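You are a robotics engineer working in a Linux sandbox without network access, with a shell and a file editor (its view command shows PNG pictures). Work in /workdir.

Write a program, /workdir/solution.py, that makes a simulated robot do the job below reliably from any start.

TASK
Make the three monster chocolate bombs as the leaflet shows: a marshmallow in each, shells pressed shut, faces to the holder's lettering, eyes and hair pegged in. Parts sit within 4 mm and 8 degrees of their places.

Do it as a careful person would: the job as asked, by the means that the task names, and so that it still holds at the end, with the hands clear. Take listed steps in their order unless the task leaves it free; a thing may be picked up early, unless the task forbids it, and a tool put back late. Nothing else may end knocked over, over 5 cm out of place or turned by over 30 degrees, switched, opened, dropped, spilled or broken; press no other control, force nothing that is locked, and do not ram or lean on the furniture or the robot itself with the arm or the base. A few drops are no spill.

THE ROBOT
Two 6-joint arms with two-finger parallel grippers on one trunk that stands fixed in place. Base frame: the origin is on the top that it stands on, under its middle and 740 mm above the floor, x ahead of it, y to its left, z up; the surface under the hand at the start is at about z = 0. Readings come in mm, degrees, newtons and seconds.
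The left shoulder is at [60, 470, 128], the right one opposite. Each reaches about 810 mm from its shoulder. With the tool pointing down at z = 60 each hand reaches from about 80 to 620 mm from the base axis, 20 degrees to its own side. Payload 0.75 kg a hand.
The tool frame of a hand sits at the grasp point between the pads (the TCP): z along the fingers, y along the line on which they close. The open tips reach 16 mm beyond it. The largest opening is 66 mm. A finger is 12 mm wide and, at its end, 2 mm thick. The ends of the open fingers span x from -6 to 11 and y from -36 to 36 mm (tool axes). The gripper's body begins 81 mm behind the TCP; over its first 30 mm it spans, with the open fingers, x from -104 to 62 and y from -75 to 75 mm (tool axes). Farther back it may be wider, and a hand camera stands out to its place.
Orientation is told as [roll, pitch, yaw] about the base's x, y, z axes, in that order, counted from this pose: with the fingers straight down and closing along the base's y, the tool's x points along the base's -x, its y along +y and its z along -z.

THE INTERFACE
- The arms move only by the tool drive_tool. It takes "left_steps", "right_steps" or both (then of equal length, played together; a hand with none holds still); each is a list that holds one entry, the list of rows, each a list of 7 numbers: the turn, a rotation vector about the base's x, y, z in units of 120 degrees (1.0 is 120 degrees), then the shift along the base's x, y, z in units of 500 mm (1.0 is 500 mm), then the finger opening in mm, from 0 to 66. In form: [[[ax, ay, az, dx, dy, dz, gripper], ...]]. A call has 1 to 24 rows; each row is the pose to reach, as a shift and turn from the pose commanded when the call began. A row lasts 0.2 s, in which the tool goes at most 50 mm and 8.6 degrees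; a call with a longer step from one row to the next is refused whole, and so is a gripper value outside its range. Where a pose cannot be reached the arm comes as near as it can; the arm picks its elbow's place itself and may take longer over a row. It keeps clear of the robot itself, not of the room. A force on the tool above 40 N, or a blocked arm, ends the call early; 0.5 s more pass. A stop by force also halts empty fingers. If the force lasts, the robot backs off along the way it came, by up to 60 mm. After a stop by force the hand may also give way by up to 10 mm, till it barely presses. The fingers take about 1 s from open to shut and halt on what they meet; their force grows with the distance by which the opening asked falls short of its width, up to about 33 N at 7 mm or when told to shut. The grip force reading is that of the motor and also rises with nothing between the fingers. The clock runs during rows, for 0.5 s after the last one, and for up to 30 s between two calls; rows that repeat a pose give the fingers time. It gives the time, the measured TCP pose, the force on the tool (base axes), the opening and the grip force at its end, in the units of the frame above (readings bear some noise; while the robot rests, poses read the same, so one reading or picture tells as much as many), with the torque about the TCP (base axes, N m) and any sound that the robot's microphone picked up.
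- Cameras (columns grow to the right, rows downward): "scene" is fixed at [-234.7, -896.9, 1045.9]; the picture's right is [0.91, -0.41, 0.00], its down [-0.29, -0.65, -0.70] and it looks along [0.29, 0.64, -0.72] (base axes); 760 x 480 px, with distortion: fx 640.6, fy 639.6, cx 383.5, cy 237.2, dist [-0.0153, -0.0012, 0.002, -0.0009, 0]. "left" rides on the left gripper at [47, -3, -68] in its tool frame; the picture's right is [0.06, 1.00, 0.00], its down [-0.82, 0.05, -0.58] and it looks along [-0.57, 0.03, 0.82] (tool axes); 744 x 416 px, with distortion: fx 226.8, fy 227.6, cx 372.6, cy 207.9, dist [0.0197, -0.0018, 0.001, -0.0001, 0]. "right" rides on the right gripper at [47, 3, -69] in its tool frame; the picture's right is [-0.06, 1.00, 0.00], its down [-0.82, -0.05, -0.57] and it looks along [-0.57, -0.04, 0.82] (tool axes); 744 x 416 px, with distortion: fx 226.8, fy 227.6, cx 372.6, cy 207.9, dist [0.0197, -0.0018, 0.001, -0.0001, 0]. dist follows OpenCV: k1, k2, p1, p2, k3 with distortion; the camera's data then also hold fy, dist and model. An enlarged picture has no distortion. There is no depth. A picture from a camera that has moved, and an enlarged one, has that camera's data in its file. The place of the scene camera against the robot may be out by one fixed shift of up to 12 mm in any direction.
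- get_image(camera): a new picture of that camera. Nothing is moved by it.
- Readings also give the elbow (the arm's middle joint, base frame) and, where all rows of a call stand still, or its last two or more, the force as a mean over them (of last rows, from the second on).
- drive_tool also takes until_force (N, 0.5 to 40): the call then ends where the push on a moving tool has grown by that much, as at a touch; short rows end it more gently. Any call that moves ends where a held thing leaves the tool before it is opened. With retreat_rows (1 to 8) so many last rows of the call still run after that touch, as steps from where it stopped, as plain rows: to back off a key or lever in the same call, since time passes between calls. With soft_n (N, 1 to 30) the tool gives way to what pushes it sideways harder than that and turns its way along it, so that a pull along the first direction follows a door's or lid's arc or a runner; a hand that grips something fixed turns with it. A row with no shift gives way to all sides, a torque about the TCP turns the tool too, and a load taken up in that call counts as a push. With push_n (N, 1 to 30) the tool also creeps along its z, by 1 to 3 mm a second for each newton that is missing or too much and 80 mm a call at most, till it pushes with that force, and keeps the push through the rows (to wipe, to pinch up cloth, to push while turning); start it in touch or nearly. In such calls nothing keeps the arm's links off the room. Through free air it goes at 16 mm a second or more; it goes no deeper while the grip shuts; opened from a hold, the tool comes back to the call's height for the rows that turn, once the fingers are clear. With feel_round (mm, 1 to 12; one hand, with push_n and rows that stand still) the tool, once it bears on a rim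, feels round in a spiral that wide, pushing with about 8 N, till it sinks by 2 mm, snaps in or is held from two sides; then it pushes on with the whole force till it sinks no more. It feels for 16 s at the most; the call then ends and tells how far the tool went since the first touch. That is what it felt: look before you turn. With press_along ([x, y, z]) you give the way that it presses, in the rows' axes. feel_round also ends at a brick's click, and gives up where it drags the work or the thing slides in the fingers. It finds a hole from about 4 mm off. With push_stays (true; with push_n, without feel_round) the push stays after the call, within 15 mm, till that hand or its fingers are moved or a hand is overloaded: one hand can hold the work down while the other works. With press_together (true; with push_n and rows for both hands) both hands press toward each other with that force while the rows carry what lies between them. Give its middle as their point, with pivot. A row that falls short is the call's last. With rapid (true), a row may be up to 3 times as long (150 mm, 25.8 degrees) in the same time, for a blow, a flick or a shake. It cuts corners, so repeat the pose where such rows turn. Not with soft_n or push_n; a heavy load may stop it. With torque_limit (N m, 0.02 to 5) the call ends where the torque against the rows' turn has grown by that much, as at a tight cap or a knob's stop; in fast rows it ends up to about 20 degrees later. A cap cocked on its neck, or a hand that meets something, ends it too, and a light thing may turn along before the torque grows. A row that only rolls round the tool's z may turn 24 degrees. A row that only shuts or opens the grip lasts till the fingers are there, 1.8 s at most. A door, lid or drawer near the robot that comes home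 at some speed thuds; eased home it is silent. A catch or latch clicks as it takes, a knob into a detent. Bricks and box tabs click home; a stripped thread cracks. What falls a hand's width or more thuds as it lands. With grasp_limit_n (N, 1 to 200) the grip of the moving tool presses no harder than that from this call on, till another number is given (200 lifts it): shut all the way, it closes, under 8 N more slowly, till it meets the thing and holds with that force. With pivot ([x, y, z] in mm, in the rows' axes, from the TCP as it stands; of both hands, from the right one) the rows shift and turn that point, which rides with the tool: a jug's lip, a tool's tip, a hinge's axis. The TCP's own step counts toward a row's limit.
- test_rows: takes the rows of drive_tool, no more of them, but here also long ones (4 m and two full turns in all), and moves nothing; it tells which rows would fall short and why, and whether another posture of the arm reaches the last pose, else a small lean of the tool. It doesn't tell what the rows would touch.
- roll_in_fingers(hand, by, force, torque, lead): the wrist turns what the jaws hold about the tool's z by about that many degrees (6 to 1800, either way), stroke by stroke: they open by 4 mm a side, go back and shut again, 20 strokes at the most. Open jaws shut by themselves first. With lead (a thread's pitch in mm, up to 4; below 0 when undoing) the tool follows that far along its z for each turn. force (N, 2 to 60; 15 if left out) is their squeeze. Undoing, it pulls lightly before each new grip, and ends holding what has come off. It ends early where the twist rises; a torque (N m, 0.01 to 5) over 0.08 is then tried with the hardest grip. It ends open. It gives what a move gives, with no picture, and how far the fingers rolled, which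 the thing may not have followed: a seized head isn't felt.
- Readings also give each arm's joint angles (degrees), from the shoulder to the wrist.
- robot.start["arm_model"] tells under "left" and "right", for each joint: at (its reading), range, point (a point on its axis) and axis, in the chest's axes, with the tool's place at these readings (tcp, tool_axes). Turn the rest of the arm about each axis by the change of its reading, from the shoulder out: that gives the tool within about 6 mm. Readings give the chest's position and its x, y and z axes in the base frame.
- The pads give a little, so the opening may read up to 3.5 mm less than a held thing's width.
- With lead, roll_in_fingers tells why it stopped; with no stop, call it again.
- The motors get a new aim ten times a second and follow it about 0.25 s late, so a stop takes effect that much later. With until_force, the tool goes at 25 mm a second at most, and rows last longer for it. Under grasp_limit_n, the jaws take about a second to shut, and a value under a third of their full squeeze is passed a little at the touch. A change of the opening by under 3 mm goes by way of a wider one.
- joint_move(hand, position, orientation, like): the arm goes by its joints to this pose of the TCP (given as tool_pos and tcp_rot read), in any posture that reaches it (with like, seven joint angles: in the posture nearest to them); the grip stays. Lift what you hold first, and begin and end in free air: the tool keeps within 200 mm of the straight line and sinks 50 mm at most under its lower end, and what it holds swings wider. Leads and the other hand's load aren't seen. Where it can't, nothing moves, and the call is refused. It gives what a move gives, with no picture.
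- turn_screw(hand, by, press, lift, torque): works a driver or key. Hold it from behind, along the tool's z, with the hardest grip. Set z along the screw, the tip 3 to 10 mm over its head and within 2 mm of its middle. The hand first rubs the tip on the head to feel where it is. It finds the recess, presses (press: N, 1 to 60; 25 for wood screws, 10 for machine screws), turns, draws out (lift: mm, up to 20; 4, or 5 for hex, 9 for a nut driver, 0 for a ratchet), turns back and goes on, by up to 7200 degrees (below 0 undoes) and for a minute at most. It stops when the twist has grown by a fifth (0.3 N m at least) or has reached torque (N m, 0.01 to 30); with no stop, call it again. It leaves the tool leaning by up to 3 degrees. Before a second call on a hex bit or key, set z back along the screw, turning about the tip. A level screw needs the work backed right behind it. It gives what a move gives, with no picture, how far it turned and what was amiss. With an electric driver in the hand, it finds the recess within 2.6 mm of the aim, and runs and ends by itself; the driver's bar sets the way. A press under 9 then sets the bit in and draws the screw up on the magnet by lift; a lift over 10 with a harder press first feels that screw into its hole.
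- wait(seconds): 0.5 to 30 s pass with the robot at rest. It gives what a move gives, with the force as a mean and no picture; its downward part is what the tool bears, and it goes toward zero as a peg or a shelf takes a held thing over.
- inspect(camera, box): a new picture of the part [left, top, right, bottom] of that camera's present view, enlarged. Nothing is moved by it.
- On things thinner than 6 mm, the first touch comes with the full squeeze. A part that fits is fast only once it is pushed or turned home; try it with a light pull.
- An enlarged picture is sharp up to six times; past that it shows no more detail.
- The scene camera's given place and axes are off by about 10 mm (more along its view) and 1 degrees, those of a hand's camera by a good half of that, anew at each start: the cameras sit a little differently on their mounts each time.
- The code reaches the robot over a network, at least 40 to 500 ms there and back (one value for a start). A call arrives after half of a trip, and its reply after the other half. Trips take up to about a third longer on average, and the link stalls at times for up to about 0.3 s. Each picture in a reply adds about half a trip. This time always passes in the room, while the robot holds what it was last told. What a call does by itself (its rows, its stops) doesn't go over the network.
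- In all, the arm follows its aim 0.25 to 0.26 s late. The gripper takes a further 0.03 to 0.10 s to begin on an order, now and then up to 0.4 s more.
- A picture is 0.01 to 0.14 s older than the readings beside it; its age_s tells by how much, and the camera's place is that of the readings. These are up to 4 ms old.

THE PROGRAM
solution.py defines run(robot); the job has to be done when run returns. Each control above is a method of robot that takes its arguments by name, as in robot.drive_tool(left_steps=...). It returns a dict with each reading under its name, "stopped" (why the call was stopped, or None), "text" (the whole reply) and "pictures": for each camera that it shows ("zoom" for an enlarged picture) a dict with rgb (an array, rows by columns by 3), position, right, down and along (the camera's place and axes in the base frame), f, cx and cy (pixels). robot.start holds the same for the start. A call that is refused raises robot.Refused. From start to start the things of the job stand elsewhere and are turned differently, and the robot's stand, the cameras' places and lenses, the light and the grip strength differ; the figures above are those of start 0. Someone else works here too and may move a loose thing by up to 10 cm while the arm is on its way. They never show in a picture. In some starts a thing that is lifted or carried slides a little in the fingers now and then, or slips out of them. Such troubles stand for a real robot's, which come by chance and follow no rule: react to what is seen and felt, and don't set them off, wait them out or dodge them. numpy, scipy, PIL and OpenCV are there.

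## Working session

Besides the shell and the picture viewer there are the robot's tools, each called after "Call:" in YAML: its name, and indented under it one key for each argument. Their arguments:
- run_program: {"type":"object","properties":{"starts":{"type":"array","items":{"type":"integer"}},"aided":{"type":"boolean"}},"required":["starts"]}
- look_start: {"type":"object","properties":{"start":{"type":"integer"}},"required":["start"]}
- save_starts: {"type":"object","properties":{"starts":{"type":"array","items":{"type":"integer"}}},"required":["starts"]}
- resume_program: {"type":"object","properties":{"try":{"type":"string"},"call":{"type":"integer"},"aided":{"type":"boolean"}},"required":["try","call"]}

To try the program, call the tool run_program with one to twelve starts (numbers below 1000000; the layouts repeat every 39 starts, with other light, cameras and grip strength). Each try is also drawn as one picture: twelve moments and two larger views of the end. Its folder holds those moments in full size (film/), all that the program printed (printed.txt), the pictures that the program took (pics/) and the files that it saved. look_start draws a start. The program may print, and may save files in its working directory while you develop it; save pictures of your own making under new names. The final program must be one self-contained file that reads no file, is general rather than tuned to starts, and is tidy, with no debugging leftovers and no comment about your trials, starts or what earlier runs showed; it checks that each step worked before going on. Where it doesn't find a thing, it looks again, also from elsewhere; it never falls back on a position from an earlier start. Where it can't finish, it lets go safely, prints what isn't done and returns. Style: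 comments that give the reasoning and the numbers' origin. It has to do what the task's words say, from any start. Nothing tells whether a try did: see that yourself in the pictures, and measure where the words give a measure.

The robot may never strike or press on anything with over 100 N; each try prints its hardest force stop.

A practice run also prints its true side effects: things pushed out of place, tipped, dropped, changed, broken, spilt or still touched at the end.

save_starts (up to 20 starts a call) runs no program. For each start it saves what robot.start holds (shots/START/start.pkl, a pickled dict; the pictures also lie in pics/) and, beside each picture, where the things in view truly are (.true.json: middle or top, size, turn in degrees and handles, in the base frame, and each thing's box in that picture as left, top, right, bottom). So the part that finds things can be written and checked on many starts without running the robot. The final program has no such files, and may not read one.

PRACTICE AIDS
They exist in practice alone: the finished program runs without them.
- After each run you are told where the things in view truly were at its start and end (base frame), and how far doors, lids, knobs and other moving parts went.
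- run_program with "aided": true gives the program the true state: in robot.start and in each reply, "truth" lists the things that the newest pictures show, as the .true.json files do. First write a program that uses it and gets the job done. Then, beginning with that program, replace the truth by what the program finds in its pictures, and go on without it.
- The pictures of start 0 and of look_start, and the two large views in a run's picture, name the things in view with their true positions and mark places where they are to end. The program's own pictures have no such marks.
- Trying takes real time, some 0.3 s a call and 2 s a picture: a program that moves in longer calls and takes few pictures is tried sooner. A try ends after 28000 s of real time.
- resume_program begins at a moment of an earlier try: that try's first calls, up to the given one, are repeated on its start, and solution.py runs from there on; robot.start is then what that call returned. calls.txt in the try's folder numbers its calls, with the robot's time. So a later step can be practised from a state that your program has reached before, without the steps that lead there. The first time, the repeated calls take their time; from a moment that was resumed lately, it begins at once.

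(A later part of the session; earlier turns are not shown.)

```bash
cd /workdir && cat src/g_find.py src/i_scout.py
```

```text
# ---------------------------------------------------------------- finding the parts

# A spot's point lies this high above whatever the part rests on.
SPOT_HEIGHT = 9.0
Spot = namedtuple('Spot', 'family point strength')


def oddities(view, world):
    """Where a picture differs from the bare surfaces: one map for each family, and where it tells."""
    surface = np.zeros(view.clear.shape, np.uint8)

    def paint(points, label):
        # Cut at the plane just before the camera, so that corners behind it do no harm.
        points = np.linspace(points[:, None], points[None], 12).reshape(-1, 3)
        points = points[view.local(points)[:, 2] > 25]
        if len(points) > 2:
            cv2.fillConvexPoly(surface, cv2.convexHull(np.int32(np.round(view.project(points)))), label)

    paint(grid(*TABLE.T + [-12, 12], [0]), 1)
    for label, shape in enumerate((MAT, BOARD, HOLDER), 2):
        paint(apply(world.slabs[shape], box(*shape.size[:2], -shape.size[2], 0)), label)
    paint(apply(world.slabs[LEAFLET], box(*LEAFLET.size[:2] + 8, -6, 0)), 0)
    for T, solids in ((np.eye(4), ROBOT), (world.slabs[HOLDER], PAPER_CASES)):
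        for x, y, z, radius, wide, high, _ in solids:
            paint(apply(T, lathe((radius + wide + 3, z - high), (radius + wide + 3, z + high), count=12, centre=(x, y))), 0)
    paint(apply(world.slabs[HOLDER], LETTERING), 0)
    for part in world.parts:
        paint(apply(part.pose, part.kind.bounds), 0)
    surface *= cv2.erode(view.clear, np.ones((3, 3)))
    change = view.channel(np.eye(3))
    for label in range(5):
        if (surface == label).any():
            change[surface == label] -= np.median(change[surface == label], 0) if label else change[surface == 0]
    # Lamps and soft shadows vary slowly; a wide median takes them out and leaves small things.
    slow = (cv2.medianBlur(np.uint8(np.clip(change * 100 + 128, 0, 255)), 61) - 128.0) / 100
    # Against the blue mat even grey looks warm, by about 0.45.
    tints = {colour: np.clip((change @ TINTS[colour] - 0.45 * (colour == 'orange') * (surface == 2)) / 0.3 - 0.9, 0, 1)
             for colour in COLOURS}
    plain = 1 - np.max(list(tints.values()), 0)
    change = change - np.clip(slow, -0.35, 0.35)
    # The wooden board is as red as a white part, but less blue by about 0.45 and darker by 0.25.
    white = np.where(surface == 3, np.minimum(change @ BLUE / 0.2, change @ LIGHT / 0.11), change @ WHITE / 0.14)
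    maps = dict(tints, white=np.clip(white - 0.6, 0, 1) * plain, dark=np.clip(change @ DARK / 0.3 - 1, 0, 1) * plain)
    return {family: np.float32(image) for family, image in maps.items()}, np.uint8(surface > 0)


def find_spots(views, world):
    """Places that look like a part from most views that cover them. Known parts are left out."""
    step = 2
    xs, ys = (np.arange(low, high, step) for low, high in TABLE.T)
    points = grid(xs, ys, [0])
    points[:, 2] = world.floor(points) + SPOT_HEIGHT
    points = points.reshape(len(xs), len(ys), 3)
    sums, weight = {}, np.zeros(points.shape[:2])
    for view in views:
        maps, tells = oddities(view, world)
        pixels = view.project(points)
        # Steep, near views count most; beyond 60 degrees things hide one another.
        steep = np.maximum((view.pose[2, 3] - points[..., 2]) / norm(points - place(view.pose)) - 0.45, 0)
        share = steep * sample(tells, pixels, cv2.INTER_NEAREST)
        weight += share
        for family, image in maps.items():
            sums[family] = sums.get(family, 0) + share * sample(image, pixels)
    spots, free = [], np.ones(weight.shape, bool)
    for family in ('green', 'purple', 'orange', 'dark', 'white'):
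        radius, sure = (SHELL, 0.3) if family in COLOURS else (7, 0.35 if family == 'white' else 0.6)
        disc = np.float32(cv2.getStructuringElement(cv2.MORPH_ELLIPSE, (int(2 * radius / step) | 1,) * 2))
        strength = cv2.filter2D(sums[family] / (weight + 0.03) * free, -1, disc / disc.sum())
        while strength.max() > 0.7 * sure:
            point = points.reshape(-1, 3)[strength.argmax()]
            # A marshmallow is wider than the disc: take the middle of the strong patch.
            point = points[(norm(points - point) < 13) & (strength > 0.85 * strength.max())].mean(0)
            spots.append(Spot(family, point, strength.max()))
            # Only a sure spot keeps the other families off its place.
            if strength.max() > sure:
                free &= norm(points - point) > radius + 5
            strength[norm(points - point) < radius + 21] = 0
    return spots


def lying(kind, point, tilt, direction):
    """The pose of a part that rests on a top at this point, its axis tilted toward direction."""
    T = turn(Z, direction) @ turn(Y, tilt) @ shift(-kind.middle)
    lowest = apply(T, np.r_[kind.shape.points, [kind.foot * Z]])[:, 2].min()
    return shift(point - lowest * Z) @ T


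def turn_face(T, views, most_tilt):
    """Turn a face about its dome's centre till its bores, mouth and scar fall on dark places."""
    tilts = grid(*[np.arange(-most_tilt, most_tilt + 1, 3)] * 2, [0])
    poses = shift(place(T)) @ turn(tilts[norm(tilts) <= most_tilt]) @ turn(Z, np.arange(0, 360, 4))[:, None]
    marks = np.r_[np.repeat(SOCKETS - 0.6 * Z, 2, 0), MOUTH[::4], SCAR[1::2]]
    scores = np.zeros(poses.shape[:2])
    for view in views:
        scale = view.f / norm(place(T) - place(view.pose))
        fine, coarse = (cv2.GaussianBlur(view.channel(DARK), (0, 0), blur * scale) for blur in (0.7, 3))
        darkness = np.tanh((fine - coarse) / 0.2) * view.clear
        for row, tilted in zip(scores, poses):
            points = apply(tilted, marks)
            facing = angle(points - place(T), place(view.pose) - points) < 80
            row += (sample(darkness, view.project(points)) * facing).mean(1)
    return poses.reshape(-1, 4, 4)[scores.argmax()]


def identify(kinds, point, views, world):
    """Try these kinds of one family in every way that they can rest near a point.

    Returns (merit, kind, pose) for the best fit of each kind and tilt, the best first. The merit
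    is by how much more of its edges agree than is usual for the kind.
    """
    shell = kinds[0].family in COLOURS
    steps = [np.arange(-15, 15.1, 2.5) if shell else np.arange(-10.5, 10.6, 1.5)] * 2
    floors = list(np.unique(world.floor(point + np.r_[[[0, 0, 0]], ring(25 if shell else 10, 0, 8)])))
    # It may also sit in a bottom shell, lean in a face's socket, or stand in a hole of the board.
    perched = int(point[2] - SPOT_HEIGHT > floors[-1] + 4)
    floors += [point[2] - SPOT_HEIGHT] * perched
    floors += [floors[-1] - PEG_LENGTH] * int(not shell and floors[-1] == world.slabs[BOARD][2, 3])
    found = []
    for kind in kinds:
        for tilt in kind.rests + (20, 36) * perched * kind.pegged:
            turns = [0] if tilt in (0, 180) else np.arange(0, 360, 30 if shell else 20)
            tries = [search(kind.shape, lying(kind, np.r_[point[:2], floor], tilt, 0), views, steps, turns, 2.2 if shell else 1.3,
                            kind.middle) for floor in floors]
            found.append((*max(tries, key=lambda result: result[1]), kind, tilt))
    best, results = max(result[1] for result in found), []
    for T, score, kind, tilt in found:
        # A face's score is low till its marks are turned into place.
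        if score < best - 0.3 and not kind.faced:
            continue
        # Only shells and lying parts are free to lean; the height is that of the top they rest on.
        lean = 12 if shell else 0.5 if tilt in (0, 180) else 8
        spread = np.array([4, 4, 4 if shell else 0.7 + 2 * perched, lean, lean, 15])
        if kind.faced:
            T, _ = fit(DOMES[kind.family], T, views, (5, 3, 2, 1), spread, slack=0.4)
            T = turn_face(T, views, 45)
        T, agreement = fit(kind.shape, T, views, (4, 2, 1.5, 1, 0.7) if shell else (2, 1.5, 1, 0.7), spread, slack=0.4)
        results.append((agreement - kind.usual, kind, T))
    return sorted(results, key=lambda result: -result[0])


def spread_in(T, shifts, turns):
    """A covariance, in base axes, from spreads along and about the axes of frame T."""
    axes = np.kron(np.eye(2), T[:3, :3])
    return axes @ np.diag(np.square([*shifts, *turns])) @ axes.T


def refit(kind, T, view, shifts, turns, axes=None):
    """Match a part near pose T in one close view. Returns its pose and how well it agrees.

    shifts and turns say how far off it may be, along and about the given axes or its own.
    """
    reach = np.arange(-4, 4.1) * min(max(shifts[:2]) / 2, 1)
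    start, _ = search(kind.shape, T, [view], [reach] * 2, np.arange(-2, 3) * turns[2] if kind.faced else [0], 1.0)
    spread = spread_in(T if axes is None else axes, shifts, turns)
    return fit(kind.shape, start, [view], (2, 1.5, 1, 0.7), spread, prior=T)


def sound(kind, agreement):
    return agreement > kind.usual - 0.27


def follow(part, view):
    """Refit a part that should be resting where it was. False if it is gone or lies differently."""
    kind, T, turns, axes = part.kind, part.pose, [5, 5, 5 if part.kind.faced else 0.01], None
    tilt = angle(axis_of(T), Z)
    rest = 90 * round(tilt / 90)
    if kind.slim and abs(tilt - rest) < 6:
        # A slim part that stands or lies on a flat top is exactly upright or level, whichever way it points.
        T = tipped_to(T @ shift(kind.middle), axis_of(turn(Z, heading(axis_of(T))) @ turn(Y, rest))) @ shift(-kind.middle)
        turns, axes = [0.7, 0.7, 5 if rest == 90 else 0.01], np.eye(4)
    T, agreement = refit(kind, T, view, [3, 3, 1.5], turns, axes)
    if sound(kind, agreement):
        part.pose = T
    return sound(kind, agreement)


def check_hold(part, view):
    """Refit how a part sits between the fingers, where it can only slide and turn along the pads."""
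    kind, before = part.kind, view.tool @ part.hold
    spreads = ([1.5, 0.4, 1.5], [1.5, 1.5, 2]) if kind.slim else ([2, 0.4, 2], [1.5, 4, 2])
    T, agreement = max(refit(kind, before, view, *spreads, view.tool),
                       fit(kind.shape, before, [view], (2, 1.5, 1, 0.7), spread_in(view.tool, *spreads)), key=lambda result: result[1])
    # A slim part's size tells its distance only to 2 mm, so within that the pick knew better.
    old, new = apply(np.array([before, T]), [kind.middle])[:, 0]
    sight = unit(new - place(view.pose))
    if sound(kind, agreement):
        part.hold = inverse(view.tool) @ shift(kind.slim * np.clip((old - new) @ sight, -2, 2) * sight) @ T
    return sound(kind, agreement)


def covered(seat, view):
    """Whether a peg's head hides its socket: there the picture lacks the colour of the dome."""
    face = seat.base.part
    tint = TINTS[face.kind.family]
    skin = apply(face.pose, lathe((21, 17.5), (25, 11.5), count=24))
    skin = skin[view.sees(skin) & (angle(skin - place(face.pose), place(view.pose) - skin) < 70)]
    if len(skin) < 5:
        return False
    head = view.values(tint, apply(seat.pose, lathe((3.5, PEG_LENGTH + 2), (4.5, PEG_LENGTH + 2), count=16)))
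    return np.median(head) < 0.55 * np.median(view.values(tint, skin))


def upright_in(seat, view):
    """Whether a peg stands straight in its socket: from above, the rim of its head is centred there."""
    rim = Shape([ring(7.4, 15)], tuple(np.negative(TINTS[seat.base.kind.family])), 1.0)
    T, _ = search(rim, seat.pose, [view], [np.arange(-6, 6.1, 0.5)] * 2, [0], 1.0)
    return covered(seat, view) and norm(place(T) - place(seat.pose)) < 2


# ---------------------------------------------------------------- looking round

# Survey poses of each arm: bearing from straight ahead toward the middle, reach, height, pitch, spin.
# Together they show all the table that the arms can reach, from well above everything on it.
SURVEY = [(70, 490, 200, 0, 0), (80, 350, 215, 5, 0), (75, 210, 215, 10, 0), (15, 210, 215, 10, 0),
          (40, 320, 215, 0, 0), (5, 370, 215, 0, 0), (38, 450, 200, -8, 0), (50, 380, 180, -30, -30)]
# Views of the holder from unlike postures tell the joints' errors apart: spin, pitch.
HOLDER_VIEWS = [(0, 0), (-85, -5), (85, 5), (0, -30), (40, 20), (-150, 20)]
WANTED = {kind: {EYES: 6, TUFTS: 3, MARSHMALLOWS: 3}.get(kind, 1) for kind in KINDS}


class Scout:
    """Moves the hands about and keeps the knowledge of the room up to date."""

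    def __init__(self, robot):
        self.robot, self.world = robot, World()
        self.arms = [Arm(robot, 'left'), Arm(robot, 'right')]
        self.held, self.rounds, self.sought = None, 0, KINDS

    def other(self, arm):
        return self.arms[1 - self.arms.index(arm)]

    def parked(self, arm):
        return abs(arm.joints - home(arm)).max() < 8

    def park(self, arm):
        if self.parked(arm):
            return
        if LEAFLET in self.world.slabs:
            arm.drive(way_to(self.world, arm, home(arm), arm.gap, np.zeros((0, 3)), None))
        else:
            arm.drive([home(arm)])

    def travel(self, arm, goal, opening=None, part=None):
        """Take a hand to a posture, the other one being out of the way. part is no obstacle."""
        self.park(self.other(arm))
        load = apply(self.held.hold, self.held.kind.bounds) if self.held else np.zeros((0, 3))
        for _ in range(4):
            arm.drive(way_to(self.world, arm, goal, max(arm.gap, opening or 0), load, part), opening, 0.7 if self.held else 1.0)
            if norm(arm.miss(arm.forward(goal))) < 20:
                return
        raise Trouble(f'the {arm.hand} arm does not follow its aim')

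    def rise(self, arm, height=HOVER):
        """Go straight up, slowly at first, while the fingers are still beside something."""
        start = arm.joints
        arm.drive([raised(arm, start, height * share) for share in (0.3, 0.6, 1)], pace=0.3)

    def look(self, arm, points=None):
        """A new view from this hand; with points, enlarged to just hold them."""
        if points is None:
            return View(self.robot.get_image(camera=arm.hand)['pictures'][arm.hand], arm)
        lens = arm.lens
        size = np.array(lens['rgb'].shape[1::-1])
        local = apply(inverse(arm.pose @ arm.mount), points)
        pixels = local[:, :2] / np.maximum(local[:, 2:], 10) * lens['f'] + [lens['cx'], lens['cy']]
        half = size / 2 * np.clip((np.ptp(pixels, axis=0) / size).max(), 1 / 6, 1)
        middle = np.clip((pixels.min(0) + pixels.max(0)) / 2, half, size - half)
        frame = [int(round(edge)) for edge in (*(middle - half), *(middle + half))]
        return View(self.robot.inspect(camera=arm.hand, box=frame)['pictures']['zoom'], arm)

    def look_from(self, point, slant, earlier, points=None, distance=200):
        """Take a free hand to where it sees a point well, and look."""
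        arm, posture = vantage(self.world, self.arms, point, slant, earlier, distance)
        self.travel(arm, posture, OPEN)
        return self.look(arm, points)

    def look_at_fingers(self, arm):
        views = []
        for opening in (16, OPEN):
            arm.grip(opening)
            views.append(self.look(arm, apply(arm.pose, grid([-22, 30], [-62, 62], [12]))))
        return views

    def scan(self, arm):
        """Wide views of this arm's side of the table, from somewhat other places in each round."""
        self.park(self.other(arm))
        for bearing, reach, height, pitch, spin in np.array(SURVEY) - [9 * (self.rounds % 3), 0, 0, 0, 0]:
            above = place(arm.base) * [1, 1, 0] + reach * turn(Z, arm.side * bearing)[:3, 0] + height * Z
            goal = arm.solve(shift(above) @ downward(arm.side * (bearing + spin), pitch))
            if LEAFLET in self.world.slabs:
                self.travel(arm, goal, OPEN)
            else:
                arm.drive([goal], OPEN)
            yield self.look(arm)

    def circle_holder(self, arm, centre):
        self.park(self.other(arm))
        outward, views = unit((centre - place(arm.base)) * [1, 1, 0]), []
        for spin, pitch in HOLDER_VIEWS:
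            turned = downward(heading(outward) + arm.side * spin, pitch)
            camera = turned @ arm.mount
            # 210 mm off, with the holder in the upper part of the picture, clear of the fingers.
            above = centre - 210 * unit(axis_of(camera) - 0.35 * camera[:3, 1]) - place(camera)
            postures = arm.solve(shift(above - np.arange(30, 200, 20)[:, None] * outward) @ turned)
            for q in postures[arm.leeway(postures) > 0][:1]:
                arm.drive([raised(arm, arm.joints, 30), raised(arm, q, 30), q])
                views.append(self.look(arm))
        return views

    def calibrate(self):
        """Find the cameras' mounts, the arms' errors and the slabs. Returns the wide views taken."""
        views, slabs = [], self.world.slabs
        for arm in self.arms:
            fingers, agreement = [], 0
            for view in self.scan(arm):
                views.append(view)
                # What lies behind the dark fingers may mislead, so they must match before two grounds.
                if agreement < 0.7:
                    fingers = fingers[-2:] + self.look_at_fingers(arm)
                    agreement = find_mount(arm, fingers) * (len(fingers) > 2)
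        for view in views:
            view.locate()
        poses = flat_poses(shift([300, 0, MAT_TOP + HOLDER.size[2]]), [np.arange(-150, 151, 12), np.arange(-264, 265, 12)],
                           np.arange(0, 180, 7.5))
        guess = poses[np.argmax(sum(np.maximum(holder_score(view, poses), 0) ** 2 for view in views))]
        # The cases repeat, so that guess can be one case off; the plate's outline tells.
        holder = max(guess @ shift(CASES[[1, 0, 2]]), key=lambda T: sum(bool(match_holder(view, T)) for view in views))
        for arm in self.arms[::-1]:
            views += self.circle_holder(arm, place(holder))
        matches = [(HOLDER, edges) for edges in (match_holder(view, holder) for view in views) if edges]
        if any(sum(edges.view.arm is arm for _, edges in matches) < 3 for arm in self.arms):
            raise Trouble('the holder is not to be found')
        slabs[HOLDER] = holder
        for reach in (20, 6, 2):
            adjust(self.arms, slabs, matches, reach)
        tighten(self.arms, slabs, views, (3, 2))
        few = views[::2]
        mat, _ = search(MAT, shift([300, 0, MAT_TOP]), few, [np.arange(-90, 91, 10)] * 2, np.arange(-12, 13, 2), 8)
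        slabs[MAT], _ = search(MAT, mat, few, [np.arange(-10, 11, 2.5)] * 2, np.arange(-2, 2.1, 0.5), 2.5)
        slabs[BOARD] = find_board(slabs[MAT], views)
        tighten(self.arms, slabs, views, (6, 4, 2.5, 1.5))
        slabs[LEAFLET], _ = search(LEAFLET, slabs[MAT] @ shift([MAT.size[0] / 2, 0, -6]) @ LEAFLET_LEAN, few,
                                   [np.arange(0, 81, 4), np.arange(-100, 101, 4)], [-3, 0, 3], 4)
        slabs[HOLDER] = lettering_forward(slabs[HOLDER], views)
        return views

    def examine(self, spot):
        """Look closely at a spot, and note the part that is there, if any."""
        shell, views = spot.family in COLOURS, []
        kinds = [kind for kind in self.sought if kind.family == spot.family and (self.missing(kind.stands_for) or not shell)]
        frame = spot.point + grid(*[np.array([-1, 1]) * (32 if shell else 17)] * 3)
        for _ in range(3):
            # Only a slanting view shows which way up a tuft is; a face shows best from above.
            views.append(self.look_from(spot.point, 25 if shell else 54, views, frame))
            for other in self.world.parts:
                if other.kind.slim and 11 < norm(other.centre - spot.point) < 35:
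                    views[-1].hide(apply(other.pose, other.kind.shape.points), 0.5)
            results = identify(kinds, spot.point, views, self.world)
            merit, kind, pose = results[0]
            rivals = [other for other, sort, T in results if sort is not kind or angle(axis_of(T), axis_of(pose)) > 20]
            if merit > max(rivals + [-1]) + 0.15 / len(views) and merit > 0.04 - 0.12 * len(views):
                break
            if merit < -0.35 and len(views) > 1:
                break
        part = Part(kind, pose)
        known = any(other.kind.family == kind.family and norm(part.centre - other.centre) < 0.3 * (kind.width + other.kind.width)
                    for other in self.world.parts)
        # Shadows and holes reach a merit of -0.35. Only a face can share its place with a part of its family.
        if merit > -0.3 and (kind.faced or not known):
            self.world.parts.append(part)

    def missing(self, kind):
        return max(WANTED[kind] - sum(part.kind.stands_for is kind for part in self.world.parts), 0)

    def lacking(self, family):
        return sum(self.missing(kind) for kind in KINDS if kind.family == family)

    def take_stock(self, views, near=None):
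        """Examine the spots that these wide views show, till no part is lacking or no spot is left."""
        world, tried = self.world, []
        while len(tried) < (30 if near is None else 4):
            spots = [spot for spot in find_spots(views, world)
                     if all(spot.family != old.family or norm(spot.point - old.point) > 7 for old in tried)
                     and (near is None or norm((spot.point - near)[:2]) < 250)]
            world.spots = [spot for k, spot in enumerate(spots)
                           if sum(other.family == spot.family for other in spots[:k]) < self.lacking(spot.family)]
            if not world.spots:
                return
            while world.spots:
                hands = np.array([place(arm.pose) for arm in self.arms if not self.parked(arm)] or [np.zeros(3)])
                world.spots.sort(key=lambda spot: -norm(hands - spot.point).min())
                tried.append(world.spots.pop())
                with suppress(Trouble):
                    self.examine(tried[-1])

    def views_round(self, point):
        """Wide views of a point's surroundings from three sides."""
        views = []
        for _ in range(3):
            views.append(self.look_from(point, 20, views, distance=270))
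        return views

    def search_all(self):
        self.rounds += 1
        self.take_stock([view for arm in self.arms for view in self.scan(arm)])

    def find_slab(self, shape):
        """Look for a slab that someone may have moved. Returns how it has moved."""
        old = self.world.slabs[shape]
        views = self.views_round(place(old))
        T, _ = search(shape, old, views, [np.arange(-112, 113, 8)] * 2, np.arange(-40, 41, 5), 6)
        T, _ = search(shape, T, views, [np.arange(-8, 9, 2)] * 2, np.arange(-4, 5), 2.5)
        T, agreement = fit(shape, T, views, (4, 2.5, 1.5), np.array([9, 9, 0.01, 0.001, 0.001, 4]), slack=1)
        if agreement < 0.4:
            return np.eye(4)
        self.world.slabs[shape] = shift([*T[:2, 3], old[2, 3]]) @ turn(Z, heading(T[:3, 0]))
        return self.world.slabs[shape] @ inverse(old)
```

```bash
cd /workdir && cat src/b_arm.py src/f_world.py; cat sm.sh nt.sh mk.sh
```

```text
# ---------------------------------------------------------------- the arms

# Link lengths as robot.start["arm_model"] gives them.
UPPER_ARM = np.array([59.5, 0, 300])
FOREARM = 300.0
WRIST_TO_TCP = 199.85
# Joint ranges less room for lag; elbow and wrist also stay off their stretched positions.
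JOINT_LOW = np.array([-150, -98, 25, -120, 14, -166])
JOINT_HIGH = np.array([150, 65, 165, 120, 120, 166])
# Measured on the arm: degrees that a joint yields per N m, and that friction holds it back.
COMPLIANCE = np.array([0.6, 0.2, 0.2, 1.0, 0.8, 1.0])
FRICTION = np.array([0.2, 0.5, 0.42, 0.13, 0.17, 0.3])
SAG_SHARE = 0.7
OPEN = 66.0
# Friction alone shows as up to 4 N in the upward force of a free descent; this much is a touch.
TOUCH = 6.0
# The middle of the fingers' ends in the tool frame, as the hand camera shows them.
TIP = np.array([3.5, 0, 16.0])


class Chain:
    """Kinematics of one arm. A posture is its six joint angles; the third of the seven read is fixed."""

    def __init__(self, hand):
        self.side = -1 if hand == 'left' else 1
        self.base = shift([60.0, -470.0 * self.side, 128.0])

    def frames(self, q):
        """The frames of the six joints and of the tool, for one or many postures."""
        q = np.moveaxis(np.asarray(q, float), -1, 0)
        steps = (self.base @ turn(Z, self.side * q[0]), turn(Y, q[1]),
                 shift(UPPER_ARM) @ turn(Y, q[2]), shift(FOREARM * Z) @ turn(Z, self.side * q[3]),
                 turn(Y, q[4]), turn(Z, self.side * q[5]), shift(WRIST_TO_TCP * Z))
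        frames = [steps[0]]
        for step in steps[1:]:
            frames.append(frames[-1] @ step)
        return frames

    def forward(self, q):
        return self.frames(q)[-1]

    def solve(self, T):
        """The elbow-up posture(s) for tool pose(s) T; NaN where out of reach."""
        T = inverse(self.base) @ T
        wrist = place(T) - WRIST_TO_TCP * axis_of(T)
        span, upper = norm(wrist), norm(UPPER_ARM)
        waist, slope = heading(wrist), angle(wrist, Z)
        with np.errstate(invalid='ignore'):
            at_shoulder = np.degrees(np.arccos((upper**2 + span**2 - FOREARM**2) / (2 * upper * span)))
            at_wrist = np.degrees(np.arccos((FOREARM**2 + span**2 - upper**2) / (2 * FOREARM * span)))
        lift, fore = slope - at_shoulder - angle(UPPER_ARM, Z), slope + at_wrist
        M = turn(Y, -np.nan_to_num(fore)) @ turn(Z, -waist) @ T
        return np.stack([self.side * waist, lift, fore - lift, self.side * heading(axis_of(M)),
                         angle(axis_of(M), Z), self.side * heading(M[..., 2, :2] * [-1, 1])], -1)

    def leeway(self, q):
        """Degrees to the nearest joint limit; below 0 where the posture is not to be had."""
        return np.nan_to_num(np.minimum(q - JOINT_LOW, JOINT_HIGH - q).min(-1), nan=-99)

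    def jacobian(self, q, point=None):
        """Shift of a point (default: the TCP) and turn of the tool per degree of each joint."""
        frames = self.frames(q)
        point = place(frames[-1]) if point is None else point
        axes = np.array([F[:3, 1] if j in (1, 2, 4) else self.side * F[:3, 2] for j, F in enumerate(frames[:6])])
        levers = point - np.array([place(F) for F in frames[:6]])
        return np.c_[np.radians(np.cross(axes, levers)), axes].T

    def give(self, q, point, force):
        """Degrees by which each joint yields to a force at a point."""
        return COMPLIANCE * (np.degrees(self.jacobian(q, point)[:3].T) @ force) / 1000

    def sag(self, q):
        """Yield under the weights of upper arm, forearm and hand (N, fitted to the readings)."""
        frames = self.frames(q)
        weights = ((1, 0.7 * UPPER_ARM, 8), (2, 170 * Z, 8.3), (5, [-15, 0, 75], 8.8))
        return SAG_SHARE * sum(self.give(q, apply(frames[j], [at])[0], -weight * Z) * (np.arange(6) <= j)
                               for j, at, weight in weights)


class Arm(Chain):
    """The true arm, with moves that allow for its sag and friction.

    self.told is the arm that the readings describe; the true one differs by its joints' zero
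    errors, the place of its base and the mount of its camera, which are all calibrated.
    """

    def __init__(self, robot, hand):
        super().__init__(hand)
        self.robot, self.hand, self.told = robot, hand, Chain(hand)
        self.zero_error = np.zeros(6)
        self.take(robot.start)
        self.told_mount = inverse(self.told.forward(self.read)) @ camera_pose(robot.start['pictures'][hand])
        self.mount = self.finger_mount = self.told_mount
        self.opening = float(np.clip(self.gap, 0, OPEN))
        self.aim = self.read - self.sag(self.read)
        self.bias, self.lead = np.zeros((2, 6))
        self.snapped = False
        self.lens = robot.start['pictures'][hand]

    def take(self, reply):
        """Keep the readings. The TCP's place is read finer than the joints, so it refines them."""
        q = np.delete(reply[self.hand + '_joint angles'], 2)
        J = self.told.jacobian(q)[:3]
        miss = reply[self.hand + '_tool_pos'] - place(self.told.forward(q))
        self.read = q + J.T @ np.linalg.solve(J @ J.T + np.eye(3), miss)
        self.gap = reply[self.hand + '_finger_gap']
        self.force = np.array(reply.get(self.hand + '_mean force') or reply[self.hand + '_contact_force'])

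    @property
    def joints(self):
        return self.read + self.zero_error

    @property
    def pose(self):
        return self.forward(self.joints)

    @property
    def tip(self):
        return apply(self.pose, [TIP])[0]

    @property
    def touching(self):
        return self.force[2] > TOUCH

    def send(self, aims, opening=None, **options):
        """Drive through postures of the motors' aim, 24 rows a call, and listen for a snap."""
        self.opening = self.opening if opening is None else float(np.clip(opening, 0, OPEN))
        for first in range(0, len(aims), 24):
            start, poses = self.told.forward(self.aim), self.told.forward(aims[first:first + 24])
            rows = np.c_[rotation_between(start, poses) / 120, (place(poses) - place(start)) / 500,
                         np.full(len(poses), self.opening)]
            try:
                reply = self.robot.drive_tool(**{self.hand + '_steps': [rows.tolist()]}, **options)
            except self.robot.Refused as refusal:
                raise Trouble(f'a move was refused: {refusal}') from refusal
            self.take(reply)
            self.snapped |= any(line.startswith('heard') and 'snap' in line for line in reply['text'].splitlines())
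            # After a stop the robot takes the measured pose as its aim.
            self.aim = self.read.copy() if reply['stopped'] else np.array(aims[first:first + 24][-1])
            if reply['stopped']:
                raise Trouble(reply['stopped'])
            if 'out of reach' in reply['text']:
                # The robot's aim has stayed where the arm got to.
                self.aim = self.read - self.sag(self.read) + self.bias + self.lead
                raise Trouble(f'the {self.hand} arm fell short of a pose')

    def rows_through(self, aims, pace):
        """Rows from the present aim through these aims, easing in and out.

        At pace 1 a row goes 46 mm or 8 degrees, just inside what the robot accepts.
        """
        corners = np.array([self.aim, *aims])
        fine = np.concatenate([np.linspace(a, b, 24) for a, b in zip(corners, corners[1:])])
        poses = self.forward(fine)
        steps = np.maximum(norm(np.diff(place(poses), axis=0)) / 46,
                           norm(rotation_between(poses[:-1], poses[1:])) / 8)
        along = np.r_[0, np.cumsum(steps + 1e-9)] / pace
        count = int(np.ceil(along[-1]))
        speeds = np.r_[0.5, np.ones(count - 1), 0.5, 0.2] if along[-1] > 0.6 else np.ones(1)
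        stations = np.cumsum(speeds) / speeds.sum() * along[-1]
        return np.array([np.interp(stations, along, column) for column in fine.T]).T

    def drive(self, postures, opening=None, pace=1.0, push=None):
        """Go through true postures. push is the force with which the fingertips are to bear down.

        Each joint is aimed ahead by its sag and by its friction in the direction it is to go.
        What is left over after a free move is learnt as a bias for the next one.
        """
        before, aims = self.read, []
        lead = np.clip(self.aim - self.read + self.sag(self.read) - self.bias, -FRICTION, FRICTION)
        for q in np.array(postures) - self.zero_error:
            travel = q - before
            lead = np.clip(lead + 12 * FRICTION * travel, -FRICTION, FRICTION)
            aims.append(q - self.sag(q) + lead + self.bias)
            before = q
        if push:
            aims[-1] = aims[-1] + self.give(postures[-1], self.tip, -push * Z)
        rows, self.lead = self.rows_through(aims, pace), lead
        self.send(np.r_[rows, np.tile(rows[-1], (1 if push is None else 2, 1))], opening)
        if push is None and not self.touching:
            lag = self.aim - self.read + self.sag(self.read) - self.bias
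            expected = np.where(abs(travel) > 0.2, lead, np.clip(lag, -FRICTION, FRICTION))
            bias = self.bias + 0.75 * (lag - expected)
            # No joint is off by more than 3 degrees; any excess is an error in the aim as kept here.
            self.bias = np.clip(bias, -3, 3)
            self.aim = self.aim - (bias - self.bias)

    def reach(self, T):
        q = self.solve(T)
        if self.leeway(q) < -4:
            raise Trouble(f"a place is out of the {self.hand} arm's reach")
        return q

    def posture_near(self, T):
        """The posture for a tool pose close by, sparing the joints that move least exactly.

        Waist and roll make no short moves, and shoulder and elbow no short ones back. The other
        joints make up for them at the fingertips, at the price of a slight turn.
        """
        q = self.reach(T)
        back = (q - self.joints) * self.lead < 0
        still = (abs(q - self.joints) < 0.8) & [True, back[1], back[2], False, False, True]
        J = self.jacobian(q, apply(T, [TIP])[0]) * np.array([1, 1, 1, 0.3, 0.3, 0.3])[:, None]
        change = np.where(still, self.joints - q, 0)
        change[~still] = np.linalg.lstsq(J[:, ~still], -J @ change, rcond=None)[0]
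        return q + change

    def miss(self, T):
        return apply(T, [TIP])[0] - self.tip

    def above(self, T):
        return -self.miss(T)[2]

    def nudge(self, miss):
        """Make good a sideways miss of the fingertips with the wrist alone, which has the least friction."""
        wrist = [3, 4]
        J = self.jacobian(self.joints, self.tip)[:2, wrist]
        change = np.zeros(6)
        change[wrist] = np.clip(np.linalg.solve(J.T @ J + 0.3 * np.eye(2), J.T @ miss[:2]), -1.5, 1.5)
        turned = change * self.lead < 0
        ahead = np.where(turned, np.clip(6 * change, -1, 1) * FRICTION, 0)
        self.lead = self.lead + 2 * ahead
        self.send([self.aim + change + ahead] * 2)

    def descend(self, T, tolerance):
        """Come down onto a pose in ever shorter steps, each making good the last one's error.

        The first step ends straight down, so that all joints have taken up their friction in
        the right sense. A touch ends the descent.
        """
        self.drive([self.reach(shift(height * Z) @ T) for height in (25, 12.5)], pace=0.45)
        for height in (4.5, 0, 0):
            if not self.touching and self.above(T) > height + 1.3:
                self.drive([self.posture_near(shift(height * Z) @ T)], pace=0.12)
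        for _ in range(4):
            if not self.touching and norm(self.miss(T)[:2]) > tolerance:
                self.nudge(self.miss(T))
        if self.touching:
            self.ease()

    def bear_down(self, T, force):
        """Go down to a pose and up to 5 mm past it, till the hand bears with this force or a snap is heard."""
        push = 0
        for _ in range(12):
            height = self.above(T)
            if self.force[2] > force or push > force + 9 or height < -5 or self.snapped:
                break
            self.drive([self.posture_near(shift((height - np.clip(height, 0, 4)) * Z) @ T)], pace=0.1, push=push)
            push += 3 * (height - self.above(T) < 1.5)
        if self.touching:
            self.ease()

    def ease(self):
        """Stop pressing on whatever the hand touches."""
        self.drive([self.joints], pace=0.2, push=0)

    def grip(self, opening, **options):
        """Move only the fingers."""
        self.send([self.aim] * 3, opening, **options)


def camera_pose(picture):
    T = shift(picture['position'])
    T[:3, :3] = Rotation.from_matrix(np.transpose([picture[k] for k in ('right', 'down', 'along')])).as_matrix()
    return T



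# ---------------------------------------------------------------- the room

class Part:
    """A part and where it is. hold is its pose in the tool frame while a hand carries it."""

    def __init__(self, kind, pose):
        self.kind, self.pose, self.hold = kind, pose, None
        self.shut = False

    @property
    def centre(self):
        return apply(self.pose, [self.kind.middle])[0]

    @property
    def bottom(self):
        return apply(self.pose, self.kind.shape.points)[:, 2].min()

    @property
    def span(self):
        """Its size along the line on which the fingers close."""
        return np.ptp(apply(self.hold, self.kind.shape.points)[:, 1])


def outside(excess):
    """Signed distance from a box, given by how far a point lies beyond each pair of its walls."""
    return norm(np.maximum(excess, 0)) + np.minimum(excess.max(-1), 0)


def distance_to(solids, local):
    return np.min([outside(np.c_[abs(norm(local[:, :2] - (x, y)) - radius) - wide, abs(local[:, 2] - z) - high]) - rounding
                   for x, y, z, radius, wide, high, rounding in solids], 0)


# The robot's shoulders and middle pole, as wide as its own guard takes them (mapped with test_rows).
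ROBOT = [solid(r, 0, h, (60, y)) for y in (-470, 470) for r, h in ((120, 92), (72, 200))] + [solid(58, 0, 66), solid(36, 0, 400)]
PAPER_CASES = [solid(29.5, 0, 16, centre[:2], hollow=25) for centre in CASES]
# The part of the table that the arms can reach.
TABLE = np.array([[20, -540], [590, 540]])


class World:
    """Where the flat things (slabs) and the parts are known to be.

    spots are places yet to be examined; mishaps are tool poses at which something went wrong.
    """

    def __init__(self):
        self.slabs, self.parts, self.spots, self.mishaps = {}, [], [], []

    def floor(self, points):
        """Height of whatever flat top lies under these points."""
        height = np.zeros(np.shape(points)[:-1])
        for shape in (MAT, BOARD, HOLDER):
            T = self.slabs[shape]
            height[(abs(apply(inverse(T), points)[..., :2]) < shape.size[:2] / 2).all(-1)] = T[2, 3]
        return height

    def clearance(self, points, skip=()):
        """Distance of each point from the nearest obstacle, up to 40 mm."""
        flat = points.reshape(-1, 3)
        gaps = np.minimum(flat[:, 2], 40)
        for shape, T in self.slabs.items():
            near = flat[:, 2] < apply(T, shape.points)[:, 2].max() + 40
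            local = apply(inverse(T), flat[near]) + shape.size[2] / 2 * Z
            gaps[near] = np.minimum(gaps[near], outside(abs(local) - shape.size / 2))
        things = [([s], np.eye(4), s[:3], norm(s[4:6])) for s in ROBOT]
        things += [(PAPER_CASES, self.slabs[HOLDER], place(self.slabs[HOLDER]), 100)] * (HOLDER in self.slabs)
        things += [(part.kind.solids, part.pose, part.centre, part.kind.width / 2) for part in self.parts if part not in skip]
        for solids, T, centre, radius in things:
            near = np.flatnonzero(abs(flat[:, 1] - centre[1]) < radius + 40)
            near = near[norm(flat[near] - centre) < radius + 40]
            gaps[near] = np.minimum(gaps[near], distance_to(solids, apply(inverse(T), flat[near])))
        return gaps.reshape(points.shape[:-1])
#!/bin/bash
# sm.sh NNN : troubles of all runs with that number
for d in /workdir/runs/$1_*; do r=$(basename $d); echo "== $r"; W=${W:-150} /workdir/nt.sh $r 0 9999 "TROUBLE|STOPPED|CRASH|VERDICT|END|RESULT| via |DO (search|find)|out of reach$2"; done
#!/bin/bash
# nt.sh RUN FROM TO [grep -E pattern]
awk -v a=$2 -v b=$3 '{n=substr($1,2)+0} /^\[/ && n>=a && n<=b' /workdir/runs/$1/notes.txt | grep -E "${4:-.}" | sed -E 's/^\[([0-9]+) [0-9]+s\]/\1/; s/  */ /g; s/\[ /[/g; s/ \]/]/g; s/pegged ca/eye/g; s/hair tuft/tuft/g; s/large mar|marshmallow/mm/g; s/ (bo(t(t(om?)?)?)?)( shell)?/B/g; s/ (fa(c(e( s(h(ell)?)?)?)?)?)/F/g; s/, upside down,/^/g; s/green/g/g; s/orange/o/g; s/purple/p/g; s/check_//; s/\.0([] ;])/\1/g; s/\.([] ])/\1/g' | cut -c1-${W:-200}
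#!/bin/bash
cd /workdir; cat src/[a-z]_*.py $([ "$1" = final ] || echo src/dev_log.py) $2 > solution.py; python3 -c "import ast;ast.parse(open('solution.py').read())"; wc -l solution.py
```

```bash
cd /workdir && W=190 ./nt.sh 038_start95 600 720 "PLAN|TROUBLE|DO |via" | head -60; cat t67.py t74.py
```

```text
610 PLAN tuft [418 -201 23] tilt 180 cost 18.9 right lean 52 via [421.1 -329.5 19.3] tilt 90.0@-90 yaw -90 3.0s
628 PLAN tuft [422 -341 18] tilt 90 cost 15.7 right lean 0 via [421.1 -329.5 19.3] tilt 90.0@-90 yaw -90 2.8s
644 PLAN tuft [416 -342 17] tilt 90 cost 16 right lean 0 via [421.1 -329.5 19.3] tilt 90.0@-90 yaw -90 2.8s
660 PLAN tuft [421 -342 18] tilt 90 cost 15.6 right lean 0 via [421.1 -329.5 19.3] tilt 90.0@-90 yaw -90 2.7s
677 PLAN tuft [417 -342 19] tilt 90 cost 12.2 right lean 52 to goal [336.8 -62.5 68.5] tilt 0.7@43 yaw -161 2.8s
685 TROUBLE a place is out of the right arm's reach
685 DO put_back
698 PLAN tuft [418 -343 20] tilt 90 cost 12.8 right lean 52 to goal [336.8 -62.5 68.5] tilt 0.7@43 yaw -161 2.6s
from lv import *
def at(run,n):
    E=events(run); e=[e for e in E if e['what']=='plan' and e['n']<=n][-1]; st=e['state']; W=mkworld(st); arms=[mkarm(h,st) for h in('left','right')]
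    for a,vals in zip(arms,st['arms']): a.read=vals[9]; a.gap=vals[10]; a.lead=vals[8]
    seats=recipe(W)
    for s,i in zip(seats,st['seats']): s.part=None if i is None else W.parts[i]
    return W,arms,seats
from t67 import *
def why(W,arms,part,opening=None):
    G=grasps(part.kind,level_spins(part.pose)); tools=part.pose@G
    lean=angle(axis_of(tools),-Z); ok=(lean<60)&(abs(tools[:,2,1])<.3); opening=opening or opening_for(part.kind)
    for arm in arms:
        rows=[]
        for k in np.flatnonzero(ok):
            T=tools[k]; q=arm.solve(T); q2=arm.solve(shift(32*Z)@T)
            b=min(W.clearance(apply(T,HAND_BODY)+u*Z,[part]).min() for u in(0,20,40)); f=min(W.clearance(apply(T,finger_points(opening))+u*Z,[part]).min() for u in(0,7))
            lee=min(arm.leeway(q),arm.leeway(q2))
            if lee>-5: rows.append((min(lee,b-4,(f-.3)*3),'%s spin %d L %.0f lean %.0f yaw %.0f'%(arm.hand,k//len(LEANS),LEANS[k%len(LEANS)],lean[k],heading(-T[:3,0])),q.round(),'lee %.0f %.0f'%(arm.leeway(q),arm.leeway(q2)),'body %.0f fing %.1f'%(b,f)))
        for r in sorted(rows,key=lambda r:-r[0])[:6]: print(*r[1:])
if __name__=='__main__':
    W,arms,seats=at('031_start28',965)
    print(place(W.slabs[LEAFLET]))
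    part=[p for p in W.parts if p.kind.name=='hair tuft' and p.centre[2]<40][0]; print(part.centre); why(W,arms,part)
    W,arms,seats=at('031_start28',1065)
    part=[p for p in W.parts if p.kind.name=='eye' and p.centre[2]<40][0]; print(part.centre); why(W,arms,part)
```

```bash
cd /workdir && cat src/dev_log.py; cat lv.py
```

```text
# ================= development only =================
import builtins, pickle, time, traceback, os, json
np.set_printoptions(precision=2, suppress=True, linewidth=220)
class Tap:
    def __init__(s, robot):
        s.robot = robot; s.start = robot.start; s.Refused = robot.Refused; s.f = open('log.pkl', 'wb'); s.notes = open('notes.txt', 'w')
        s.n = 0; s.clock = robot.start.get('clock', 0); s.t0 = time.time(); s.truth = None; s.fit = 0; s.troubles = 0
    def say(s, *a): s.troubles += a[0] == 'TROUBLE'; builtins.print(f'[{s.n} {s.clock:.0f}s]', *a, file=s.notes, flush=True)
    def dump(s, **k): pickle.dump(dict(k, n=s.n), s.f); s.f.flush()
    def __getattr__(s, name):
        def call(**k):
            assert s.n < 1100 and s.troubles < 10, 'dev limit'
            r = getattr(s.robot, name)(**k); s.n += 1; s.clock = r.get('clock', s.clock); s.truth = r.get('truth'); s.reply = r
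            if r.get('stopped'): s.say('STOPPED', r['stopped'][:200])
            more = [l for l in r.get('text', '').split('\n') if l and name == 'drive_tool' and not l.startswith(('left_', 'right_', 'chest', 'clock', 'left joints', 'right joints', 'stops so', 'truth', 'stopped', 'clock'))]
            if more: s.say('TEXT', [m[:200] for m in more])
            return r
        return call
def desc(T): return f'{place(T).round(1)} tilt {angle(axis_of(T), Z):.1f}@{heading(axis_of(T)):.0f} yaw {heading(T[:3, 0]):.0f}'
def spy(owner, name, after=None, before=None):
    old = owner[name] if isinstance(owner, dict) else getattr(owner, name, None)
    if old is None: return
    def new(*a, **k):
        b = before(*a, **k) if before else None
        r = old(*a, **k)
        if after: after(r, b, *a, **k)
        return r
    owner.__setitem__(name, new) if isinstance(owner, dict) else setattr(owner, name, new)
ARM_KEYS = 'zero_error base mount told_mount finger_mount aim bias opening lead read gap'.split()
def state(job):
    W = job.world
    return dict(slabs={k: W.slabs.get(globals()[k]) for k in ('HOLDER', 'MAT', 'BOARD', 'LEAFLET')}, parts=[(p.kind.name, p.pose, p.shut) for p in W.parts],
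                arms=[tuple(getattr(a, k) for k in ARM_KEYS) for a in job.arms], held=job.held and (W.parts.index(job.held), job.held.hold),
                seats=[s.part and W.parts.index(s.part) for s in job.seats])
def restore(job, st):
    W = job.world; KN = {k.name: k for k in KINDS + OVERTURNED}
    W.slabs.update({globals()[k]: T for k, T in st['slabs'].items()}); W.parts[:] = [Part(KN[n], T) for n, T, _ in st['parts']]
    for p, e in zip(W.parts, st['parts']): p.shut = e[2]
    for a, vals in zip(job.arms, st['arms']): a.__dict__.update(zip(ARM_KEYS, vals))
    for s, i in zip(job.seats, st['seats']): s.part = None if i is None else W.parts[i]
def verdict(robot, say, rb):
    truth = robot.get_image(camera='scene').get('truth')
    if not truth: return
    h = next(t for t in truth if 'holder' in t['name']); H = shift([*h['centre'][:2], 0]) @ turn(Z, h['yaw']); worst = []; yaws = []
    def local(t): return apply(inverse(H), [t['centre']])[0]
    def near(name, p):
        c = [t for t in truth if name in t['name']]
        if not c: worst.append((0, 0, name + '?')); return np.array(p)
        t = min(c, key=lambda t: norm(local(t) - p)); worst.append((round(float(norm(local(t) - p)), 1), min(t.get('tilt') or 0, 180 - (t.get('tilt') or 0) if 'marsh' in name else 999), name)); return local(t)
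    for colour, x in zip(COLOURS, (-85, 0, 85)):
        near(colour + ' bottom', [x, 0, 38]); near('marsh', [x, 0, 45]); a, b, c = near('eye', [x + 9.5, -4.3, 78]), near('eye', [x - 9.5, -4.3, 78]), near('tuft', [x, 13.2, 81])
        yaws.append(int(round((heading(a - b) + wrap(heading(c - (a + b) / 2) - 90)) / 2)))
    text = f"VERDICT off {max(worst)[::2]} tilt {max(w[1] for w in worst)} yaws {yaws} unseen {sum('?' in w[2] for w in worst)} troubles {rb.troubles}"
    say(text); builtins.print(text)
real_run = run
def run(robot):
    rb = Tap(robot); say = rb.say; G = globals()
    if robot.start.get('clock', 0) > 1:
        path, n = open('/workdir/resume.txt').read().split(); f = open(f'/workdir/runs/{path}/log.pkl', 'rb'); rb.n = int(n)
        rb.start = pickle.load(f)['start']
        while True:
            e = pickle.load(f)
            if e['what'] == 'plan' and e['n'] == rb.n: break
        Job.calibrate = lambda job: restore(job, e['state']) or 1; stock = Job.take_stock
        Job.take_stock = lambda job, views, *a: views == 1 or stock(job, views, *a)
    rb.dump(what='start', start=rb.start)
    def on_look(v, b, job, arm, points=None):
        v.n = rb.n; rb.dump(what='view', hand=arm.hand, jpg=cv2.imencode('.jpg', v.rgb[..., ::-1], [1, 93, cv2.IMWRITE_JPEG_SAMPLING_FACTOR, cv2.IMWRITE_JPEG_SAMPLING_FACTOR_444])[1], f=v.f, centre=v.centre, read=v.read, gap=v.gap, zoom=points is not None, state=state(job), truth=rb.truth)
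        if rb.truth and points is not None and any(s.part for s in job.seats):
            say('      truth', *[f"{t['name'][:9]}{np.round(t['centre'], 1)} t{t.get('tilt')} y{t.get('yaw')};" for t in rb.truth if 'centre' in t and 'holder' not in t['name'] and norm(np.subtract(t['centre'], points.mean(0))[:2]) < 42])
    spy(Job, 'look', on_look)
    def on_drive(r, b, arm, postures, opening=None, pace=1.0, push=None, **k):
        rb.dump(what='drive', hand=arm.hand, before=b, goal=postures[-1] - arm.zero_error, aim=arm.aim, read=arm.read, sag=arm.sag(arm.read), pace=pace, push=push, force=arm.force, bias=arm.bias, ok=r)
        if push is not None: rb.pushes.append(f'{push}>{arm.above(arm.forward(postures[-1])):.1f}/{arm.force[2]:.0f}')
    rb.pushes = []
    spy(Arm, 'drive', on_drive, lambda arm, *a, **k: (arm.read, arm.aim))
    spy(Arm, 'nudge', lambda r, b, arm, miss: rb.dump(what='nudge', miss=miss, moved=apply(arm.pose, [TIP])[0] - b), lambda arm, miss: apply(arm.pose, [TIP])[0])
    spy(Arm, 'descend', lambda r, b, arm, T, *a, **k: say('   descend', rb.n - b, 'miss', arm.miss(T).round(1), 'rot', norm(rotation_between(arm.pose, T)).round(1), 'F', arm.force.round(0), *rb.pushes), lambda *a, **k: (rb.pushes.clear(), rb.n)[1])
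    spy(Arm, 'bear_down', lambda r, b, arm, T, f: say('   bear', f, 'miss', arm.miss(T).round(1), 'gap', arm.gap, *rb.pushes, 'SNAP' * arm.snapped), lambda *a, **k: rb.pushes.clear())
    spy(G, 'covered', lambda r, b, seat, view: say('   covered', seat.kind.name, r))
    spy(G, 'upright_in', lambda r, b, seat, view: r or say('   upright', seat.kind.name, r))
    spy(Arm, 'grip', lambda r, b, arm, o, **k: o or say('   grip', arm.gap))
    spy(G, 'find_mount', lambda r, b, arm, v: say('mount', arm.hand, round(r, 2), place(arm.mount) - place(arm.told_mount)))
    spy(Job, 'calibrate', lambda r, b, job: say('calibrated', [a.zero_error for a in job.arms], *[desc(T) for T in job.world.slabs.values()]))
    spy(G, 'find_spots', lambda r, b, *a, **k: say('spots', *[f'{s.family}{s.point[:2].astype(int)}{s.strength:.2f}' for s in r]))
    def on_id(r, b, kinds, point, views, *a):
        family = kinds[0].family
        say(' id', family, point.round(), len(views), *[f'{k.name}/{angle(axis_of(T), Z):.0f}:{s + k.usual:.2f}' for s, k, T in r[:3]]); rb.dump(what='identify', family=family, point=point, views=[v.n for v in views], result=[(s, k.name, T) for s, k, T in r])
    spy(G, 'identify', on_id)
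    spy(Job, 'examine', lambda r, b, job, spot: [say('  ->', r.kind.name, r.centre.round(1), desc(r.pose).split('] ')[1]) for r in job.world.parts[b:]], lambda job, spot: len(job.world.parts))
    def on_fit(r, b, shape, T, views, *a, **k):
        rb.fit = r[1]; rb.last = r[0]
        if shape in (HOLDER, BOARD) and (len(views) > 1 or views[0].f > 240): say('   slab', round(r[1], 2), 'moved', twist_between(T, r[0]).round(1)); rb.dump(what='slab', kind='HOLDER' if shape is HOLDER else 'BOARD', prior=T, pose=r[0], view=views[0].n, score=r[1])
    spy(G, 'fit', on_fit)
    def on_refit(r, b, kind, T, view, *a, **k):
        names = [f.name for f in traceback.extract_stack()]
        if 'check_hold' not in names: log_fit('follow' if 'follow' in names else 'hang' if 'lifts_bomb' in names else 'base', kind, T, *r, view)
        else: rb.holds.append(r)
    def log_fit(who, kind, T, found, score, view, more=''):
        say('  ', who, kind.name[:12], round(score, 2), 'ok' if sound(kind, score) else 'BAD', more, 'moved', twist_between(T, found).round(1), desc(found)); rb.dump(what=who, kind=kind.name, prior=T, pose=found, view=view.n, score=score)
    spy(G, 'refit', on_refit); rb.holds = []
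    def on_hold(r, b, part, view):
        log_fit('hold', part.kind, view.tool @ b, view.tool @ part.hold, max(rb.fit, rb.holds[0][1]), view, f'gap {view.gap}'); rb.holds.clear()
    spy(G, 'check_hold', on_hold, lambda part, view: part.hold)
    def on_plan(leg, b, job, goal):
        T = leg.part.pose @ leg.grasp
        say('PLAN', goal.kind.name, leg.part.centre.round(), f'tilt {angle(axis_of(leg.part.pose), Z):.0f} cost {leg.cost:.1f}', leg.arm.hand, f'lean {angle(axis_of(T), -Z):.0f}', 'to goal' if leg.seat is goal else 'via', desc(leg.seat.pose), f'{time.process_time() - b:.1f}s')
    spy(Job, 'plan', on_plan, lambda job, goal: (rb.dump(what='plan', state=state(job)), time.process_time())[1])
    G['print'] = lambda *a: (say('TROUBLE' if a[0] == 'Trouble:' else 'RESULT', *[str(x)[:170] + (' CRASH ' + traceback.format_exc()[-700:] if isinstance(x, ValueError) else '') for x in a[a[0] == 'Trouble:':]]), a[0] == 'Trouble:' or builtins.print(a[0][:90]))
    for name in ('put_back', 'search_all', 'find_slab', 'settle_doubt', 'straighten', 'recheck', 'lifts_bomb', 'square_up', 'search_seats'): spy(Job, name, None, lambda *a, name=name: say('DO', name))
    if 'experiment' in G: experiment(rb)
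    try:
        real_run(rb)
    except Exception:
        say('CRASH', traceback.format_exc()[-900:]); builtins.print('CRASH', traceback.format_exc()[-100:])
    try: verdict(robot, say, rb)
    except Exception: say('VERDICT failed', traceback.format_exc()[-300:])
# log viewer: python3 lv.py RUN n1 n2 ...   (overlays of the fits made on the views numbered so)
from dl import *
globals().update(core())
KN={k.name:k for k in KINDS+OVERTURNED}
def events(run):
    f=open(glob.glob(f'/workdir/runs/{run}*/log.pkl')[0] if not run[-1].isdigit() else f'/workdir/runs/{run}/log.pkl','rb'); E=[]
    while True:
        try: E.append(pickle.load(f))
        except Exception: return E
def mkarm(hand,st):
    a=Arm.__new__(Arm); Chain.__init__(a,hand); a.hand=hand; a.told=Chain(hand)
    a.zero_error,a.base,a.mount,a.told_mount,a.finger_mount,a.aim,a.bias,a.opening=st['arms'][hand=='right'][:8]; return a
def mkview(e,arm=None):
    v=View.__new__(View); v.rgb=cv2.imdecode(e['jpg'],1)[...,::-1].copy(); v.f,v.centre,v.read,v.gap,v.n=e['f'],e['centre'],e['read'],e['gap'],e['n']
    v.filled=np.pad(np.ones(np.subtract(v.rgb.shape[:2],4),np.uint8),2)
    if not e['zoom']:
        K=np.array([[v.f,0,v.centre[0]],[0,v.f,v.centre[1]],[0,0,1]]); v.filled=cv2.erode(np.uint8(v.rgb.max(2)>3),np.ones((5,5)))*v.filled
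    v.arm=arm or mkarm(e['hand'],e['state']); v.develop(); v.locate(); v.zoom=e['zoom']; v.state=e['state']; return v
def mkworld(st):
    W=World(); W.slabs={globals()[k]:T for k,T in st['slabs'].items() if T is not None}
    for n,T,fx in st['parts']: W.parts.append(Part(KN[n],T)); W.parts[-1].fixed=fx
    return W
def overlay(v,items,gam=.7,mask=True):
    im=bgr(v.rgb,gam).copy()
    if mask: im[v.clear==0,0]=np.minimum(im[v.clear==0,0].astype(int)+30,255)
    for sh,T in items:
        for e in sh.edges(v,T,.8):
            for p,w in zip(v.project(apply(T,e.points)),e.weights/np.maximum(e.worth,1e-3)*(abs(e.misfit(T))<.3)): cv2.circle(im,tuple((p*16).astype(int)),22,(0,255,0) if w>.5 else (0,0,255),-1,cv2.LINE_AA,4)
    return im
def show(run,ns,out='v/s1.png',cols=3,scale=.7):
    E=events(run); ims=[]; lab=[]
    for e in E:
        if e['what']=='view' and e['n'] in ns:
            it=[(KN[x['kind']].shape if x['kind'] in KN else globals()[x['kind']],x['pose']) for x in E if x.get('view')==e['n']]+[(KN[x['result'][0][1]].shape,x['result'][0][2]) for x in E if x['what']=='identify' and x['views'][-1]==e['n'] and x['result']]
            ims.append(overlay(mkview(e),it)); lab.append(e['n'])
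    sheet(ims,out,cols,scale,lab)
if __name__=='__main__': show(sys.argv[1],list(map(int,sys.argv[2:])))
```

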